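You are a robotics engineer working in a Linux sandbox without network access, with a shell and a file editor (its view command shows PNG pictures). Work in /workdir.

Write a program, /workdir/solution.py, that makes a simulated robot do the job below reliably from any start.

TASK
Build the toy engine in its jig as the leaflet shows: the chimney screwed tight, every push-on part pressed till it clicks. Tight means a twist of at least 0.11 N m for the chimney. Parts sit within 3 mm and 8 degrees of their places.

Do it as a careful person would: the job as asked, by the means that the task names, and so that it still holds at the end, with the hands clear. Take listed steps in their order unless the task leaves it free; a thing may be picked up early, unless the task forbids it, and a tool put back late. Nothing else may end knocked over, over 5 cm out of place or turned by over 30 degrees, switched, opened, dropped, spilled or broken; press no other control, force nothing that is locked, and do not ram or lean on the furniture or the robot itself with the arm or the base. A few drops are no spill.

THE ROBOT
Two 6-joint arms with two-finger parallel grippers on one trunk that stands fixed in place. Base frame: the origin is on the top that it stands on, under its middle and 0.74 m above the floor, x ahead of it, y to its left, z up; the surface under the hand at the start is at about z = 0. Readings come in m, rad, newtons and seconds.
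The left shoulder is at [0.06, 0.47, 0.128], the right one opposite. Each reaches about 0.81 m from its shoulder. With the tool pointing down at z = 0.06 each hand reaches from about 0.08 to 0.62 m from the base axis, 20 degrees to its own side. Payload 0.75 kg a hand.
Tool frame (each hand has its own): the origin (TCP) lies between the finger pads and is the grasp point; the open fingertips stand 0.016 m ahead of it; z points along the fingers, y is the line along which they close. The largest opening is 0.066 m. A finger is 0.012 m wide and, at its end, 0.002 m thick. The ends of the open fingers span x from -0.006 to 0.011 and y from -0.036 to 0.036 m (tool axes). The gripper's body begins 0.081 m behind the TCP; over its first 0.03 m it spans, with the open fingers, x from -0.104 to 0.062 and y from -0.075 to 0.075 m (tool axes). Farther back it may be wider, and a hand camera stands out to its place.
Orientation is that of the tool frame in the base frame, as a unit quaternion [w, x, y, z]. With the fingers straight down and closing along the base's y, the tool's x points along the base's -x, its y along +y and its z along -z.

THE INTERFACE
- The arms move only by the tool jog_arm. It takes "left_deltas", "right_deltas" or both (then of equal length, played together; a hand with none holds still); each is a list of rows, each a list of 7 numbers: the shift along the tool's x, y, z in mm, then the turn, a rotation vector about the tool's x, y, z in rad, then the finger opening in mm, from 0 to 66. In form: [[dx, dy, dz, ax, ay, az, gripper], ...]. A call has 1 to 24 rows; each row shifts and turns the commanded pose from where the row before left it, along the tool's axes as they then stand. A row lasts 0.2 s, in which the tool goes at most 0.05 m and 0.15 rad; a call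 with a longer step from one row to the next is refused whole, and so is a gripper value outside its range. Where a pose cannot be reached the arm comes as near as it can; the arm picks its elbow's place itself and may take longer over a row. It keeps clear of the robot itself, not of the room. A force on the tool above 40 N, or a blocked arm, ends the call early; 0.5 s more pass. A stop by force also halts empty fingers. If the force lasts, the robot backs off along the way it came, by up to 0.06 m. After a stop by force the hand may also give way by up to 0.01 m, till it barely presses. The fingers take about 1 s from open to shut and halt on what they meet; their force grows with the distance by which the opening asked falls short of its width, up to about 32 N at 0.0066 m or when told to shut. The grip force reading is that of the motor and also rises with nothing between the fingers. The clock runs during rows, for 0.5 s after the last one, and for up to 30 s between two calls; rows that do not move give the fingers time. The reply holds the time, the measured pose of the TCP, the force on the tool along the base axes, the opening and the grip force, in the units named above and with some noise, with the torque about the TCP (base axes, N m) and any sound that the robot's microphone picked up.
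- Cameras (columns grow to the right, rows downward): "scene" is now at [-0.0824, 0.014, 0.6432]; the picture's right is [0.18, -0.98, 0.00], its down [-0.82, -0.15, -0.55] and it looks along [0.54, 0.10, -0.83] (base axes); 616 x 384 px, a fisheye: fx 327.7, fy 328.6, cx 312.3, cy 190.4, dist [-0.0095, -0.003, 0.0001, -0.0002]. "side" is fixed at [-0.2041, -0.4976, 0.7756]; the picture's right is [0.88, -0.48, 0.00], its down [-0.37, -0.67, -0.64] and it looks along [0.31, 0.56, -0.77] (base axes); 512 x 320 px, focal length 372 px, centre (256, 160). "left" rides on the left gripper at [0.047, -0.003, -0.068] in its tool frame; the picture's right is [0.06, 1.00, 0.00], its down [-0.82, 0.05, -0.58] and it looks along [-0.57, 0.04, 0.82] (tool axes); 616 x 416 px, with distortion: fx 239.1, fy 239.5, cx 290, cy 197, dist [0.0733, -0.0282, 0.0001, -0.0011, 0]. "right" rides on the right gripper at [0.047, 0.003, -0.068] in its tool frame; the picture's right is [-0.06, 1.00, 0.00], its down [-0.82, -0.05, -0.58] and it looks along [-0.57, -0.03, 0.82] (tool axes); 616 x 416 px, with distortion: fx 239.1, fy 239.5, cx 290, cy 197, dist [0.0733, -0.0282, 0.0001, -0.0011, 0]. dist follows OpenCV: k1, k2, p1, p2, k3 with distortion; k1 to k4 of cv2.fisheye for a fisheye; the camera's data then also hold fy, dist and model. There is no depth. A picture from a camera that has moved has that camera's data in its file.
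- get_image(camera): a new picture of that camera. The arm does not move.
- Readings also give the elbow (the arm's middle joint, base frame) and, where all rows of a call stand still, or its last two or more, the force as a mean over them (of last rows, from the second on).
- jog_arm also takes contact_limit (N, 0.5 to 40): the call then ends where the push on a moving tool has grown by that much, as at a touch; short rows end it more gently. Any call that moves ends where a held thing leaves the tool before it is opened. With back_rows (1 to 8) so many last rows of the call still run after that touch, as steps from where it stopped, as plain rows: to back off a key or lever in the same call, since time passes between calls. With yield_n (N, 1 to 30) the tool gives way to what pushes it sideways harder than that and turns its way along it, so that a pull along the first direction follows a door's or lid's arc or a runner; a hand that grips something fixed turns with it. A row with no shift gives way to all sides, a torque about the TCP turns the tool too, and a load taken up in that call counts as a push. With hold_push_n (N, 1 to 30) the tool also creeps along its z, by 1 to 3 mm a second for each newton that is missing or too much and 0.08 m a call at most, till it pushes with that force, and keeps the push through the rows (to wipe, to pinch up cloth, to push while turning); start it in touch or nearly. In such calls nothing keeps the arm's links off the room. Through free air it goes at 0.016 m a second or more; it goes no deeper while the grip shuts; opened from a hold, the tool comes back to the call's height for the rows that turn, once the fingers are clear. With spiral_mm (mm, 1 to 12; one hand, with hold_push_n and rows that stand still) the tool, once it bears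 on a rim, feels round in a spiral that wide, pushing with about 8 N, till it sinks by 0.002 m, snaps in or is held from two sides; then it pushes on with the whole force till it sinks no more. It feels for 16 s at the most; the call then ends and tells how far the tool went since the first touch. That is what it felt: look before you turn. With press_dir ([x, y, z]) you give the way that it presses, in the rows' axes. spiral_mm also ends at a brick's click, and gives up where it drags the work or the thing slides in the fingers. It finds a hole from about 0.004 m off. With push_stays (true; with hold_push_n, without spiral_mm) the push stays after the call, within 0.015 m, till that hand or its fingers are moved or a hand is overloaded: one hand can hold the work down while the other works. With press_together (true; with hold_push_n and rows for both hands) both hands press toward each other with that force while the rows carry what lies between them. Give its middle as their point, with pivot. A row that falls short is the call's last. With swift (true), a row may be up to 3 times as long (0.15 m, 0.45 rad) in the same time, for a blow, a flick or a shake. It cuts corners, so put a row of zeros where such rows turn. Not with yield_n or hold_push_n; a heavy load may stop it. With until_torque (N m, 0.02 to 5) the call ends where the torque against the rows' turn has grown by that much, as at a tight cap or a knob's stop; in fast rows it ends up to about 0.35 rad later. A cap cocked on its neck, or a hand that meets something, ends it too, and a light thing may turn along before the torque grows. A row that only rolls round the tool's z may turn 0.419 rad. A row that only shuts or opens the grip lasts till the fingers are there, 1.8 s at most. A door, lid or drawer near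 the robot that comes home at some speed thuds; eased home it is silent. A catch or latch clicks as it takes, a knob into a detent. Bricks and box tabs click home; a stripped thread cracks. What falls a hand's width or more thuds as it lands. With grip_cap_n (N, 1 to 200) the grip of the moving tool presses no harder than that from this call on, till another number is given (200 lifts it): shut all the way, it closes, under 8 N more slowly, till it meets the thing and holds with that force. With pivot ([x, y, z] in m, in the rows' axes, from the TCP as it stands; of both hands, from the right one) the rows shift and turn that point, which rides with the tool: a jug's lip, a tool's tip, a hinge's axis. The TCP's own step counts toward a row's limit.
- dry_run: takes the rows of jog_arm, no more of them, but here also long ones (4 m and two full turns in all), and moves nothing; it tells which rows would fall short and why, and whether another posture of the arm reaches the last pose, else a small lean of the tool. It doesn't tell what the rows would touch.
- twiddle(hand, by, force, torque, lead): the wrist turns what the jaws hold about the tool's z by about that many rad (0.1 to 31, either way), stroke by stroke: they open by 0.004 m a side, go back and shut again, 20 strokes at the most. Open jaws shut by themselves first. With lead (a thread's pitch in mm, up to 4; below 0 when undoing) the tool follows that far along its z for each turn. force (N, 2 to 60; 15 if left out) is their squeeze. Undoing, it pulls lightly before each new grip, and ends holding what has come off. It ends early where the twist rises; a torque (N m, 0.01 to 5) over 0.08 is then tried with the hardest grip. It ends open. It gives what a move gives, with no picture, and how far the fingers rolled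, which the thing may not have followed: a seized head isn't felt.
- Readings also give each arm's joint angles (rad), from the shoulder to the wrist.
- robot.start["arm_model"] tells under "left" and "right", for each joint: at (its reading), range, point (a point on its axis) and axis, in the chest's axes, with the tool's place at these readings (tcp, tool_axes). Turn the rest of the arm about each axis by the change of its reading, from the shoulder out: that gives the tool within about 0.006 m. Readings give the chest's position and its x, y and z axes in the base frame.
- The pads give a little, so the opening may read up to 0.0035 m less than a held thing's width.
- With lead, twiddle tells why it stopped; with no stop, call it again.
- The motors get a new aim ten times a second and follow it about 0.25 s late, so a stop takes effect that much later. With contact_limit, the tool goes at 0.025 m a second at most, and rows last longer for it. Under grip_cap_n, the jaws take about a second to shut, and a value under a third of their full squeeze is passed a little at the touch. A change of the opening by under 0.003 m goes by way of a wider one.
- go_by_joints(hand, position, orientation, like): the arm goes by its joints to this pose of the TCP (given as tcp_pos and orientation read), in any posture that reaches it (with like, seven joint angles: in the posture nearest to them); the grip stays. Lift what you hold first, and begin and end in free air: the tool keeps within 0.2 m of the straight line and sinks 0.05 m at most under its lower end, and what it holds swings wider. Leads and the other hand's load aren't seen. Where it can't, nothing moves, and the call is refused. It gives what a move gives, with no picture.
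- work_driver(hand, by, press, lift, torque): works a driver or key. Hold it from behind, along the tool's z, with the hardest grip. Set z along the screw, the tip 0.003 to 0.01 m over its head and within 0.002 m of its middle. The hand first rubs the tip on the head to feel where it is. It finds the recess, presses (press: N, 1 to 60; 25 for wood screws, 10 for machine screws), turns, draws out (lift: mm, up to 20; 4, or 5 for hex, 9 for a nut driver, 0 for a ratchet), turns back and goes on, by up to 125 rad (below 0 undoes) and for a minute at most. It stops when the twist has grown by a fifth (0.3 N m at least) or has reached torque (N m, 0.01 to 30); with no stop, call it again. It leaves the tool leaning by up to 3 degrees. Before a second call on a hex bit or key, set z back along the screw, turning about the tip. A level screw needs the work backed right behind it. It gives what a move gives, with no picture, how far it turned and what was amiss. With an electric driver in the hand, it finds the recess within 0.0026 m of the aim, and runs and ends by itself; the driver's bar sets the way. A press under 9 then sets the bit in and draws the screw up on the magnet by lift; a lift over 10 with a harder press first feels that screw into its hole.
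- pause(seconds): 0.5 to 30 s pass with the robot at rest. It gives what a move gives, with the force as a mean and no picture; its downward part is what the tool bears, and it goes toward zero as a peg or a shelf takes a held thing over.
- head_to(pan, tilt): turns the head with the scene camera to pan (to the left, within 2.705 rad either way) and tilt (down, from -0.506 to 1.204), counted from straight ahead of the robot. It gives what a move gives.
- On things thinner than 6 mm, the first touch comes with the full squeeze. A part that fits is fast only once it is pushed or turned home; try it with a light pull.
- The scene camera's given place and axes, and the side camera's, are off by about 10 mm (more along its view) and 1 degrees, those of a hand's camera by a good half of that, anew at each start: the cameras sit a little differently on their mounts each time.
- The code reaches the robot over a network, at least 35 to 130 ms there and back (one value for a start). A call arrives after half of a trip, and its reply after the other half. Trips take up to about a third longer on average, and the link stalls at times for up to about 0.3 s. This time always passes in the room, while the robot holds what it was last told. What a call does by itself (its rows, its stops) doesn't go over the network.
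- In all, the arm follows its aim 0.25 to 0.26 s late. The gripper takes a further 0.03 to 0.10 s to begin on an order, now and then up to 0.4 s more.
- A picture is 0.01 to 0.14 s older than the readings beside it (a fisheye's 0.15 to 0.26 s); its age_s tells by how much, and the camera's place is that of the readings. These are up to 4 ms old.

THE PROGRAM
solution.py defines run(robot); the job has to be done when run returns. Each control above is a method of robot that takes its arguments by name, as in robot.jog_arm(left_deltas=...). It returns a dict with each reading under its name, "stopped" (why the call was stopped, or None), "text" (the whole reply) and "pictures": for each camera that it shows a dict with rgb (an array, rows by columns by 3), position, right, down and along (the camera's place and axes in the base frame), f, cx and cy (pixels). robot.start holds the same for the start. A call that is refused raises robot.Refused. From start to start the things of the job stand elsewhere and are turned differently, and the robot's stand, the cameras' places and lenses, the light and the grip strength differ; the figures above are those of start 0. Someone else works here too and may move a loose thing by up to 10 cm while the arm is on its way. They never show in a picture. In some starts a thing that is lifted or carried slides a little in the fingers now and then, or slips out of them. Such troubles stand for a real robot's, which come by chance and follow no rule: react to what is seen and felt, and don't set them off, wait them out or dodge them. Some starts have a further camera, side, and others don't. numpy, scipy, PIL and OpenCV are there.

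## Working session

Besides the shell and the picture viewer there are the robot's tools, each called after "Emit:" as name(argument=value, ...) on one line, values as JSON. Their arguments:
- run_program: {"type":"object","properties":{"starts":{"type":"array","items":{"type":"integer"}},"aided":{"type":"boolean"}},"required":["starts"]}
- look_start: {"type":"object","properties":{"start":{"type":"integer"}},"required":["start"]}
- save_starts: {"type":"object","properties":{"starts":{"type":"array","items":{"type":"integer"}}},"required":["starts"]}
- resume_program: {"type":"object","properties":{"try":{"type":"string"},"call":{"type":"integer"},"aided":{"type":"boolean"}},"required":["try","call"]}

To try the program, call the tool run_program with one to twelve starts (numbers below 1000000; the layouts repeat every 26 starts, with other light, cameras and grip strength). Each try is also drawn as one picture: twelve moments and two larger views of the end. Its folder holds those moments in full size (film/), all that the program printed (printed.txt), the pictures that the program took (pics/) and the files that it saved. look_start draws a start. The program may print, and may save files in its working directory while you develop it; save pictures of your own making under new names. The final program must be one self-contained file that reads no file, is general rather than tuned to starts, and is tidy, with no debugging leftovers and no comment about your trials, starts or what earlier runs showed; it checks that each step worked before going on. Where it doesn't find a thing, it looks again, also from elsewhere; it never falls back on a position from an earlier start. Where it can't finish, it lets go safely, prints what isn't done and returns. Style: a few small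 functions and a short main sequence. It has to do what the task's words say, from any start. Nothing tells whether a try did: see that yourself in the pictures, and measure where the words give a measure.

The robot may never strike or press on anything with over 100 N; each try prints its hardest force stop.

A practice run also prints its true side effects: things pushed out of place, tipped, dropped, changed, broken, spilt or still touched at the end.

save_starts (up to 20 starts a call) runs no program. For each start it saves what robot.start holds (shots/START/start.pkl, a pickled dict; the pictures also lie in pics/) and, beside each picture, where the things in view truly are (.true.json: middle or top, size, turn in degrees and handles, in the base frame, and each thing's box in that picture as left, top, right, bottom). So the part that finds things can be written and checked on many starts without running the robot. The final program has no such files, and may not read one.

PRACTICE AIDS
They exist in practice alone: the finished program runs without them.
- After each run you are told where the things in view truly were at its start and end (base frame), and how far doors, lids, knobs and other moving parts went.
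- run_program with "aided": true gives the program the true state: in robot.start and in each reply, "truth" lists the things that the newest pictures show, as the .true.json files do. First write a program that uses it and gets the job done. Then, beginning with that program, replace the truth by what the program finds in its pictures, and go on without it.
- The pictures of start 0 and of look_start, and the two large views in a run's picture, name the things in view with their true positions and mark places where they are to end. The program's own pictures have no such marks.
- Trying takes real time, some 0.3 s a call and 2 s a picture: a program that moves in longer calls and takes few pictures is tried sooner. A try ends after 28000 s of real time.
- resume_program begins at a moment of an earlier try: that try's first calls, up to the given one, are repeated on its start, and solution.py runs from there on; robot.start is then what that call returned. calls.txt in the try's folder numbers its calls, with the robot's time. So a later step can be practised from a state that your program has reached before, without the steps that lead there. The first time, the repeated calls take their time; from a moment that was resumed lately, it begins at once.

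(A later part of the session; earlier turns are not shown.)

```bash
cd /workdir && wc -l src/*.py && cat src/d_arm.py
```

```text
  187 src/a_geometry.py
  189 src/b_parts.py
  349 src/c_vision.py
  175 src/d_arm.py
   69 src/e_calibration.py
  240 src/f_bench.py
  356 src/g_work.py
  116 src/h_main.py
 1681 total


# ---------------------------------------------------------------- the arms

JOINTS = [0, 1, 3, 4, 5, 6]
TRAIL = np.array([1.5, 11, 6, 2, 2.5, 2.5]) / 1000  # how far friction keeps each joint behind its aim (rad)
STIFFNESS = np.array([43, 265, 227, 10, 37, 10])  # N m / rad
FINGERS_DOWN = pose(turn=np.pi * Y)
PAD = flat(2.3, 0, 16)  # the middle of the fingertips in the tool's frame


class Arm:
    """One arm. Its true joint angles are the read ones plus offsets; all poses asked of it are true ones."""

    def __init__(self, robot, side):
        start, model = robot.start, robot.start['arm_model'][side]
        chest = framed(start['chest position'], *start['chest axes'])
        self.robot, self.side, self.opening, self.held = robot, side, 66.0, None
        self.snaps = self.pops = 0  # how often it has heard a joint take, and come loose
        self.axes = unit(np.array(model['axis'])[JOINTS] @ chest[:3, :3].T)
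        self.pivots = carry(chest, np.array(model['point'])[JOINTS] * 1000)
        self.outward, self.elbow_room = np.sign(self.pivots[0, 1]), 40
        self.rest, self.limits = np.array(model['at'])[JOINTS], np.array(model['range'])[JOINTS]
        self.rest_tool = chest @ framed(model['tcp'], *model['tool_axes'])
        self.given_mount = inv(self.rest_tool) @ View(start['pictures'][side]).given
        self.mount, self.offsets = self.given_mount, np.zeros(6)
        self.note(start)
        self.command = pose(self.tool[:3, 3] + 6 * Z) @ FINGERS_DOWN
        self.sag, self.trail = self.joints - self.solve(self.command, self.joints), TRAIL

    def chain(self, joints):
        """The tool's pose at these joint angles, and how each joint moves it."""
        T, axes, pivots = np.eye(4), [], []
        for axis, pivot, angle in zip(self.axes, self.pivots, joints - self.rest):
            axes.append(T[:3, :3] @ axis)
            pivots.append(carry(T, pivot))
            T = T @ pose(pivot, axis * angle) @ pose(-pivot)
        T = T @ self.rest_tool
        return T, np.c_[np.cross(axes, T[:3, 3] - pivots), axes].T

    def solve(self, target, joints):
        """The joint angles near these that give the pose, or None."""
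        for _ in range(25):
            T, slopes = self.chain(joints)
            change = np.linalg.lstsq(slopes, gap(T, target), rcond=None)[0]
            joints = joints + change / max(1, abs(change).max() / 0.4)
            if abs(change).max() < 1e-4:
                return joints
        return None

    def note(self, reply):
        w, *xyz = reply[self.side + '_orientation']
        read = pose(np.array(reply[self.side + '_tcp_pos']) * 1000, Rotation.from_quat([*xyz, w]).as_rotvec())
        rough = np.array(reply[self.side + '_joint angles'])[JOINTS]
        fine = self.solve(read, rough)
        self.joints = rough if fine is None else fine
        self.gap = reply[self.side + '_finger_gap'] * 1000
        self.twist = -read[:3, 2] @ reply[self.side + '_torque']
        heard = reply['text'].partition('heard:')[2].partition('\n')[0]
        self.snaps, self.pops = self.snaps + heard.count('snap'), self.pops + heard.count('pop')
        self.reply = reply

    @property
    def tool(self):
        return self.chain(self.joints + self.offsets)[0]

    @property
    def aim(self):
        """The read joint angles at which the arm would come to rest but for friction."""
        joints = self.solve(self.command, self.joints)
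        return self.joints if joints is None else joints + self.sag

    def look(self):
        """A new picture, with the pose of the camera that took it."""
        view = View(self.robot.get_image(camera=self.side)['pictures'][self.side])
        view.joints, view.pose, view.fingers = self.joints, self.tool @ self.mount, placed(fingers(self.gap), inv(self.mount))
        view.expect([])
        return view

    def deltas(self, poses):
        return {self.side + '_deltas': [[*unstep(inv(a) @ b).tolist(), float(self.opening)] for a, b in zip(poses, poses[1:])]}

    def send(self, aims, **options):
        """Plays these aims; tells whether they ran to their end. A stop that was not asked for is a trouble."""
        poses = [self.command]
        for aim in aims:
            poses += between(poses[-1], self.chain(aim - self.sag)[0], 48, 0.145)
        for first in range(0, len(poses) - 1, 24):
            try:
                self.note(self.robot.jog_arm(**self.deltas(poses[first:first + 25]), **options))
            except self.robot.Refused as refusal:
                raise Trouble(refusal) from None
            stop = self.reply['stopped'] or 'out of reach' * ('out of reach' in self.reply['text'])
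            if stop:
                self.command = self.chain(self.joints)[0]
                if 'grew' in stop:
                    return False
                if 'left the tool' in stop:
                    self.held = None
                raise Trouble(stop)
        self.command = poses[-1]
        return True

    def route(self, targets, pace):
        """Read joint angles along straight lines through these poses, or None where one is out of reach."""
        T, joints, way = self.tool, self.joints + self.offsets, []
        for target in targets:
            for T in between(T, target, pace, pace / 300):
                joints = self.solve(T, joints)
                if joints is None or ((joints - self.offsets)[:, None] * (1, -1) < self.limits * (1, -1) + 0.02).any():
                    return None
                way.append(joints - self.offsets)
        return way

    def heading(self, T):
        """The tool's turn about the upright, counted so that the wrist does not pass its stop."""
        swing = np.arctan2(*(T[:3, 3] - self.pivots[0])[1::-1])
        return swing + (yaw_of(T @ FINGERS_DOWN) - swing + np.pi) % (2 * np.pi) - np.pi

    def strain(self, poses):
        """What each pose costs for a nearly straight arm, or for an elbow that sticks out past the table."""
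        shoulder, elbow, _, wrist = self.pivots[1:5]
        upper, fore, hand = norm(np.diff([shoulder, elbow, wrist, self.rest_tool[:3, 3]], axis=0))
        way = np.array(poses)[:, :3] @ (0, 0, -hand, 1) - shoulder
        span, level = norm(way), norm(way[:, :2])
        rise = np.arctan2(way[:, 2], level) + np.arccos(np.clip((upper ** 2 + span ** 2 - fore ** 2) / (2 * upper * span), -1, 1))
        out = self.outward * upper * np.cos(rise) * way[:, 1] / level - self.elbow_room
        return np.maximum(out + 35, 0) ** 2 / 25 + np.where(out > 0, np.inf, 0) + np.maximum(span + 20 - upper - fore, 0) ** 2 / 5

    def allows(self, targets):
        """Whether the arm can pass through these poses without meeting the robot."""
        way = self.route(targets, 120)
        if way is None or len(way) > 24:
            return False
        poses = [self.command, *[self.chain(joints - self.sag)[0] for joints in way]]
        return 'would fall short' not in self.robot.dry_run(**self.deltas(poses))['text']

    def go(self, *targets, pace=35, free=True):
        """Moves through these poses, each joint's aim leading it by as much as it trails; learns that in free air."""
        way = self.route(targets, pace)
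        if way is None:
            raise Trouble('out of reach')
        before = [self.joints, *way][-min(len(way) + 1, 3)]
        moves = np.diff([self.joints, *way], axis=0)
        sense = np.clip(np.where(abs(moves) > 0.001, moves, way - self.joints) / 0.001, -1, 1)
        aims = list(way + sense * self.trail)
        self.send(aims + aims[-1:] * 2)
        if free:
            lag, moved = aims[-1] - self.joints, self.joints - before
            sense = np.sign(np.where(abs(moved) > 0.002, moved, lag))
            excess = lag - np.where(abs(moved) > 0.002, sense * self.trail, lag.clip(-self.trail, self.trail))
            self.sag = self.sag - 0.6 * excess
            self.trail = (self.trail + 0.1 * sense * excess * (pace < 10)).clip(0.5 * TRAIL, 1.6 * TRAIL)

    def ease(self, target, within=(0.5, 0.6, 1.5)):
        """Creeps to a pose nearby till it is within so many mm."""
        for _ in range(5):
            if (abs(gap(self.tool, target)) > np.r_[within, [0.6 * DEG] * 3]).any():
                self.go(target, pace=4)

    def grip(self, opening):
        self.opening = min(opening, 66)
        self.send([self.aim] * 3)

    def torques(self, force):
        """The joint torques that bear down with this force (N), and with none sideways."""
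        return self.chain(self.joints + self.offsets)[1][2] * -force / 1000

    def push(self, force):
        """Bears down by aiming the soft joints beyond where they are."""
        aim = self.joints + self.torques(force) / STIFFNESS + self.trail * np.clip(self.torques(force), -1, 1)
        self.send([*np.linspace(self.aim, aim, 5)[1:], aim, aim])

    def relax(self):
        self.send([self.joints] * 3)
```

```bash
cd /workdir && cat src/g_work.py
```

```text
# ---------------------------------------------------------------- picking up and putting down

# A way to take hold of a part: the part's pose, the tool's pose in its frame, its width between the fingers,
# and whether it can be put on like that.
Grasp = namedtuple('Grasp', 'part tool width final')
JAWS = np.array(list(product((-2, 2.3, 6.5), np.arange(-60, 60.1), range(-8, 17, 4))))


def final_tool(part, lean):
    """The tool's pose in the part's frame as it puts the part on; the chimney is held on the wrist's axis."""
    (x, z), facing = part.hold, np.pi * (part in BODY)
    tool = pose((x, 0, z + abs(lean) / 15), lean * DEG * Y) @ flat(0, 0, 0, facing) @ FINGERS_DOWN @ inv(PAD)
    return tool @ flat(PAD[0, 3] * (part.name == 'chimney'), 0)


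def final_grasps(bench, arm, part, where):
    """(merit, grasp) for holding the part so that it can go straight on."""
    for (rank, lean), T in product(enumerate(part.leans), where @ twins(part.name)):
        tool, seat = final_tool(part, lean), bench.engine @ seat_of(part)
        turn = gap(seat @ tool, T @ tool)[3:]
        if tilt_of(T @ tool @ FINGERS_DOWN) < 35 * DEG and abs(T[2, 1]) < 0.35:
            strain = arm.strain([raised(seat @ tool, max(part.hover + 8, 55))])[0]
            yield 25 - 2 * rank - strain - 6 * norm(turn[:2]) - 30 * abs(T[2, 1]) - abs(turn[2]), Grasp(T, tool, part.width, True)


def other_grasps(part, where):
    """(merit, grasp) for holding the part anyhow, to stand it elsewhere: the more from its top the better."""
    where = max(where @ twins(part.name), key=lambda T: T[2, 2] - 2 * abs(T[2, 1]))
    middle, lowest = centre_of(part, where), carry(where, SHAPES[part.name].corners)[:, 2].min()
    lines = [(0, np.cos(a), np.sin(a)) for a in np.arange(0, 180, 12) * DEG] if part.name == 'boiler' else np.eye(3)
    for line, side, lean in product(lines @ where[:3, :3].T, (1, -1), (0, -15, 15, -30, 30, -39, 44)):
        across, down = side * line, unit(line * line[2] - Z)
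        if abs(across[2]) < 0.62:
            T = framed(middle / 1000, np.cross(across, down), across, down) @ pose(turn=-lean * DEG * Y)
            tool = inv(where) @ T @ flat(0, 0, min(10, (middle[2] - lowest - 3 - abs(lean) / 12) / -T[2, 2])) @ inv(PAD)
            inside = JAWS[clearance(carry(tool, JAWS), alone(part.name), 1) < 0.5, 1]
            if len(inside) and np.ptp(inside) < 59:
                slant = tilt_of(tool @ FINGERS_DOWN) / DEG
                tool = tool @ flat(0, (inside.min() + inside.max()) / 2)
                yield -abs(lean) / 10 - slant / 10 - max(slant - 40, 0) / 2, Grasp(where, tool, np.ptp(inside), False)


def cramp(bench, arm, T, opening, part):
    """How awkward it is for the hand to come to this pose along its fingers."""
    poses = [T, T @ flat(0, 0, -35), T @ flat(0, 0, -70), raised(T, 50)]
    return arm.strain(poses).max() + max(10 - bench.room(arm, poses, min(opening, 66), part).min(), 0) ** 2 / 2


def hover_over(bench, arm, part):
    """Brings the open hand before the part, for the best grasp that the arm can take."""
    grasps = best_first([*final_grasps(bench, arm, part, bench.loose[part]), *other_grasps(part, bench.loose[part])])
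    grasps = best_first((merit - cramp(bench, arm, grasp.part @ grasp.tool, grasp.width + 12, part), grasp) for merit, grasp in grasps)
    for merit, grasp in [pair for pair in grasps if pair[0] > -120][:12]:
        T, arm.opening = grasp.part @ grasp.tool, min(grasp.width + 12, 66)
        way = bench.plan(arm, T @ flat(0, 0, -70), [flat(x, y, -2) @ T for x, y in ((4, 4), (4, -4), (-4, -4), (-4, 4))])
        say('grasp', merit, grasp.final, grasp.width, six(grasp.tool @ FINGERS_DOWN), way and [T[:3, 3].round() for T in way])
        if way:
            arm.go(*way)
            bench.loose[part] = grasp.part
            return grasp
    raise Trouble('the hand cannot get at it')


def see_loose(bench, view, part, mm):
    """Sets the loose part's pose from a picture; tells whether it shows there."""
    where, tilt = bench.loose[part], 2 * mm if part in bench.fallen else 0.4
    doubt = doubt_at(where, pose(centre_of(part, where)), (mm, mm, 1 + tilt / 3), (tilt, tilt, mm))
    fit = Fit(view, alone(part.name), inv(view.pose) @ where, doubt, seen_from(view, bench.others(part)))
    bench.loose[part] = view.pose @ fit.pose
    say('see', part.name, fit.quality, fit.count, six(inv(where) @ bench.loose[part]))
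    return fit.quality > SHOWS


def reach_for(bench, arm, part):
    """Follows the part to where it now lies, till the hand stands before it; gives the grasp."""
    for _ in range(5):
        if part not in bench.loose:
            search_for(bench, arm, part)
        grasp, view = hover_over(bench, arm, part), arm.look()
        if part not in SLOTS and part not in bench.fallen:
            score, T = explain(bench, [view], part, grasp.part)[0]
            if score > 0.08:
                bench.loose[part] = min(T @ twins(part.name), key=lambda T: norm(gap(grasp.part, T)[3:]))
        seen = see_loose(bench, view, part, 3)
        shift, turn = norm(gap(grasp.part, bench.loose[part]).reshape(2, 3))
        if not seen or shift > 20:
            bench.lose(part, bench.loose[part])
        elif shift < 10 and turn < 8 * DEG:
            return grasp
    raise Trouble('it is not where it seemed to be')


def pick(bench, arm, part):
    """Picks the part up; tells whether it is held so that it can go on."""
    grasp = reach_for(bench, arm, part)
    depth = min(-carry(inv(grasp.tool @ PAD), SHAPES[part.name].corners)[:, 2].min(), 32)
    for back in (depth + 8, 0):
        T = bench.loose[part] @ grasp.tool
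        arm.go(T @ flat(0, 0, -back - 2), pace=10)
        arm.ease(T @ flat(0, 0, -back), (1, 1, 1))
        if back and not see_loose(bench, arm.look(), part, 1.5):
            raise Trouble('it has been moved')
    shift = gap(inv(grasp.tool), inv(arm.tool) @ bench.loose[part])[:3]
    arm.grip(0)
    say('gripped', arm.gap, shift)
    if not -4.5 < arm.gap - grasp.width < 3:
        raise Trouble('the fingers missed it')
    del bench.loose[part]
    arm.held = pose(shift * (1, 0, 1)) @ inv(grasp.tool)
    arm.go(raised(arm.tool, 30), pace=8)
    see_held(bench, arm, arm.look(), 1.5)
    return grasp.final


def see_held(bench, arm, view, slack):
    """Sets the held part's pose in the hand from a picture; it may have slid by about slack mm, or by much more."""
    fits = []
    for mm in (slack, 5):
        doubt = doubt_at(arm.held, PAD, (mm, 0.4, mm), (0.4, 1.5 * mm, 0.4))
        fits.append(Fit(view, alone(bench.todo[0].name), inv(arm.mount) @ arm.held, doubt, seen_from(view, bench.others()), mm > 0.5))
        if fits[0].quality > 0.6:
            break
    fit = fits[-1] if fits[-1].quality > fits[0].quality + 0.08 else fits[0]
    say('held', [round(fit.quality, 2) for fit in fits], six(inv(arm.held) @ arm.mount @ fit.pose))
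    if fit.quality < SHOWS:
        raise Trouble('it does not show in the hand')
    arm.held = arm.mount @ fit.pose


def let_go(arm):
    """Opens just enough to be free, and draws the fingers up along their faces."""
    arm.relax()
    arm.held = None
    arm.grip(arm.gap + 4.5)
    start = arm.tool
    up = unit(Z - start[:3, 1] * start[2, 1])
    arm.go(pose(18 * up) @ start, pace=4, free=False)
    arm.go(pose(40 * up) @ start, pace=6)
    arm.opening = min(arm.gap + 16, 66)
    arm.go(pose(40 * up + 15 * Z) @ start, pace=12)


def ways_to_stand(arm, part):
    """(merit, pose) for the held part at the origin: as near to upright as the hand's slant allows."""
    held = max(arm.held @ twins(part.name), key=lambda T: -T[2, 2])
    slant, corners = tilt_of(FINGERS_DOWN @ held), SHAPES[part.name].corners
    axis = unit(np.cross(inv(held)[:3, 2], -Z))
    for left, yaw in product({max(slant - most * DEG, 0) for most in (38, 44, 60, 75)}, (0, -25, 25, -90, 90, 180)):
        T = flat(0, 0, 0, yaw * DEG) @ pose(turn=left * axis)
        T = raised(T, -carry(T, corners)[:, 2].min())
        drop = max(8 - carry(T @ inv(held), HAND)[:, 2].min(), 0)
        heading = (T @ twins(part.name))[:, 0, 0].max()
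        yield 8 * heading - left / DEG / 4 - drop / 2, raised(T, drop), held


def put_aside(bench, arm, part):
    """Stands the held part on a free spot of the table where it is easy to take hold of."""
    corners, side, spots = SHAPES[part.name].points[::15], 1 if part in BODY else -1, []
    for (merit, T, held), x, y in product(ways_to_stand(arm, part), range(130, 300, 30), range(-120, 160, 30)):
        where = bench.jig @ flat(side * x, y) @ T
        points = carry(where, corners)
        inside = -(points[:, :2] @ bench.table[:, :2].T + bench.table[:, 2]).max()
        crowding = 30 - min(clearance(points, bench.others()).min(), inside - 15)
        spots.append((merit - crowding - arm.strain([where @ inv(held)])[0] - norm(gap(arm.tool, where)[:2]) / 100, where))
    spots = [(merit - cramp(bench, arm, where @ inv(held), arm.gap + 5, part)
              - min(cramp(bench, arm, flat(*where[:2, 3], 0, yaw_of(bench.jig)) @ rests(part.name)[0] @ final_tool(part, lean),
                          part.width + 12, part) for lean in part.leans[:2]), where) for merit, where in best_first(spots)[:250]]
    for merit, where in best_first(spots)[:12]:
        way = bench.plan(arm, raised(where @ inv(held), 25), [where @ inv(held)])
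        say('spot', merit, six(where), bool(way))
        if way:
            arm.held = held
            arm.go(*way)
            see_held(bench, arm, arm.look(), 1)
            arm.go(raised(where @ inv(arm.held), 8), pace=5)
            arm.go(raised(where @ inv(arm.held), 1), pace=3)
            if carry(where, corners)[:, 2].min() < 4:
                arm.push(3)
            bench.lose(part, flat(*centre_of(part, where)[:2], 0, yaw_of(where)) @ rests(part.name)[0])
            if tilt_of(where) < 3 * DEG:
                bench.loose[part] = bench.fallen.pop(part)
            return let_go(arm)
    raise Trouble('there is no free spot for it')


# ---------------------------------------------------------------- putting the parts on

def see_engine(bench, view, mm, hidden_by):
    """Sets the engine's pose, as this hand finds it, from a picture."""
    group = bench.built + alone('jig', flat(0, 0, -BED))
    fit = Fit(view, group, inv(view.pose) @ bench.engine, doubt_at(bench.engine, view.pose, mm, 0.25), seen_from(view, hidden_by), mm > 1)
    say('engine', fit.quality, fit.count, np.sqrt(np.diag(fit.doubt))[:3], six(inv(bench.engine) @ view.pose @ fit.pose))
    if fit.quality > 0.35:
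        bench.engine = view.pose @ fit.pose


def sight(bench, arm, part, mm):
    view = arm.look()
    see_held(bench, arm, view, mm / 1.5)
    see_engine(bench, view, mm, alone(part.name, arm.tool @ arm.held))


def over_seat(bench, arm, part, height, x=0, y=0):
    """The tool's pose that holds the part so far from its seat."""
    return bench.engine @ seat_of(part) @ flat(x, y, height) @ inv(arm.held)


def off_seat(bench, part, T):
    """The shift (mm) and turn (degrees) of a part at T from its seat."""
    return unstep(inv(bench.engine @ seat_of(part)) @ T) / (1, 1, 1, DEG, DEG, DEG)


def line_up(bench, arm, part):
    """Brings the part over its seat, looking first from beside it, where it hides less of the engine."""
    aside = 32 * np.sign(bench.jig[:2, 1] @ bench.jig[:2, 3])
    bench.travel(arm, over_seat(bench, arm, part, part.hover + 8, y=aside + 10 * np.sign(aside)))
    arm.go(over_seat(bench, arm, part, part.hover, y=aside), pace=5)
    sight(bench, arm, part, 2)
    arm.go(over_seat(bench, arm, part, part.hover), pace=6)
    arm.ease(over_seat(bench, arm, part, part.hover), (1, 1, 3))
    sight(bench, arm, part, 0.7)
    for height in np.arange(part.hover - 8, part.entry + 3, -8):
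        arm.go(over_seat(bench, arm, part, height), pace=4)


def check_hold(bench, arm, part):
    """The fingers have to clear the engine when the part is home."""
    points = [carry(T, shape.points) for shape, T in placed(fingers(part.width), seat_of(part) @ inv(arm.held))]
    say('hold', clearance(np.vstack(points), bench.built + alone('jig', flat(0, 0, -BED))).min())
    if clearance(np.vstack(points), bench.built + alone('jig', flat(0, 0, -BED))).min() < 0.6:
        raise Trouble('it has slid in the fingers')


def aim_at_seat(bench, arm, part, x=0, y=0):
    """Brings the part to just above where it may first touch."""
    arm.ease(over_seat(bench, arm, part, part.entry + 3, x, y))
    sight(bench, arm, part, 0.6)
    check_hold(bench, arm, part)
    arm.ease(over_seat(bench, arm, part, part.entry, x, y))
    say('entry', off_seat(bench, part, arm.tool @ arm.held))


def lower(bench, arm, part, x, y):
    """Lowers the part onto its seat and presses it, harder and harder while it goes in."""
    def left():
        return off_seat(bench, part, arm.tool @ arm.held)[2]

    joints = bench.loose_joints()
    for height in (part.entry - 2.5, *np.arange(part.entry - 5, -1, -7)):
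        arm.go(over_seat(bench, arm, part, height, x, y), pace=3, free=False)
        say('down', height, off_seat(bench, part, arm.tool @ arm.held))
        if left() > height + 7:
            break
    for force in (4, 8, 12, 16, 20):
        if bench.loose_joints() < joints:
            break
        arm.push(force)
        say('push', force, off_seat(bench, part, arm.tool @ arm.held), arm.reply.get(arm.side + '_mean force'))
        home = not part.clicks and left() < (5.5 if part.name == 'chimney' else 1.2)
        if force > 4 and (home or left() > part.entry - 3):
            break
    arm.relax()


def insert(bench, arm, part):
    """Tries till the part is home, each time lifting it and aiming a little elsewhere."""
    snaps = arm.snaps
    for x, y in ((0, 0), (0, 0), (0.8, 0), (-0.8, 0), (0, 0.8), (0, -0.8)):
        aim_at_seat(bench, arm, part, x, y)
        if part.name == 'roof':  # it drops in by itself, and is pressed afterwards
            return arm.go(over_seat(bench, arm, part, 4.5), pace=3, free=False)
        lower(bench, arm, part, x, y)
        if part.clicks and arm.snaps > snaps:
            return
        sight(bench, arm, part, 1.2)
        off = off_seat(bench, part, arm.tool @ arm.held)
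        say('relaxed', off)
        if not part.clicks and norm(off[:2]) < 2.6 and off[2] < (7 if part.name == 'chimney' else 3.2):
            return
        arm.go(raised(arm.tool, part.entry + 8 - off[2]), pace=4, free=False)
    raise Trouble('it does not go in')


def press_lightly(bench, arm, part):
    """Presses the roof with the shut fingertips, no harder than it takes to click: more would loosen the cab."""
    top = raised(bench.engine @ seat_of(part) @ final_tool(part, 0), SHAPES[part.name].corners[:, 2].max() - part.hold[1])
    snaps = arm.snaps
    arm.grip(0)
    arm.go(raised(top, 20), pace=8)
    arm.ease(raised(top, 5), (1, 1, 1))
    arm.go(raised(top, 3), pace=2, free=False)
    for _ in range(26):
        if arm.snaps == snaps:
            arm.send([arm.aim + arm.torques(0.7) / STIFFNESS] * 3)
            say('tip', gap(top, arm.tool)[:3], arm.reply.get(arm.side + '_mean force'))
    arm.relax()
    arm.go(raised(top, 40), pace=6, free=False)
    arm.grip(66)


def press_again(bench, arm, part, lean):
    """Takes hold of a part where it sits, and presses it till it clicks."""
    arm.opening, joints = min(part.width + 14, 66), bench.loose_joints()
    tool = seat_of(part) @ final_tool(part, lean)
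    bench.travel(arm, bench.engine @ tool @ flat(0, 0, -80))
    see_engine(bench, arm.look(), 2, alone(part.name, bench.engine @ seat_of(part)) * (part in bench.todo))
    arm.go(bench.engine @ tool @ flat(0, 0, -3), pace=6)
    arm.ease(bench.engine @ tool @ flat(0, 0, -1))
    arm.grip(0)
    for force in (4, 8, 12, 16):
        if bench.loose_joints() == joints:
            arm.push(force)
            say('again', force, gap(bench.engine @ tool, arm.tool)[:3], arm.reply.get(arm.side + '_mean force'))
    arm.relax()
    arm.grip(part.width + 14)
    arm.go(arm.tool @ flat(0, 0, -80), pace=6, free=False)


def screw_down(bench, arm, part):
    """Turns the chimney that stands on its stud, stroke by stroke, till it is tight."""
    roll, place = np.eye(6)[5], (bench.engine @ seat_of(part))[:3, 3]
    x, y, _ = unit(place * (1, 1, 0)) + unit((place - arm.pivots[0]) * (1, 1, 0))
    arm.held = None
    for stroke in range(24):
        arm.grip(40)
        start = flat(*place + (part.hold[1] + 21 - min(0.3 * stroke, 4)) * Z, np.arctan2(y, x) + 70 * DEG) @ FINGERS_DOWN
        arm.go(start)
        arm.ease(start, (0.7, 0.7, 2))
        arm.grip(0)
        if abs(arm.gap - part.width) > 4.5:
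            raise Trouble('the fingers missed it')
        arm.push(4)
        aim = arm.aim
        free = arm.send([aim + roll * angle for angle in np.arange(0.06, 2.1, 0.06)], until_torque=0.12)
        say('stroke', stroke, free, arm.gap, gap(start, arm.tool)[:3], arm.twist)
        twists = [0, 0]
        while not free and len(twists) < 25:
            arm.send([arm.aim + 0.03 * roll] * 2)
            twists.append(arm.twist)
            if min(twists[-2:]) > 0.22:
                say(np.array(twists))
                return
    raise Trouble('it does not get tight')


def sits(bench, arm, part, height=0):
    """Looks whether the part, let go, sits in its place, or about so high over it."""
    view = arm.look()
    see_engine(bench, view, 1.2, alone(part.name, bench.engine @ seat_of(part)))
    expected = raised(bench.engine @ seat_of(part), height)
    fit = Fit(view, alone(part.name), inv(view.pose) @ expected, spread((1.5, 1.5, 2), 1.5), seen_from(view, bench.others(part)))
    shift, turn = norm(gap(expected, view.pose @ fit.pose).reshape(2, 3))
    say('SEAT', part.name, fit.quality, off_seat(bench, part, view.pose @ fit.pose))
    return fit.quality > 0.38 and shift < 2.6 + height / 2 and turn < 6 * DEG
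```

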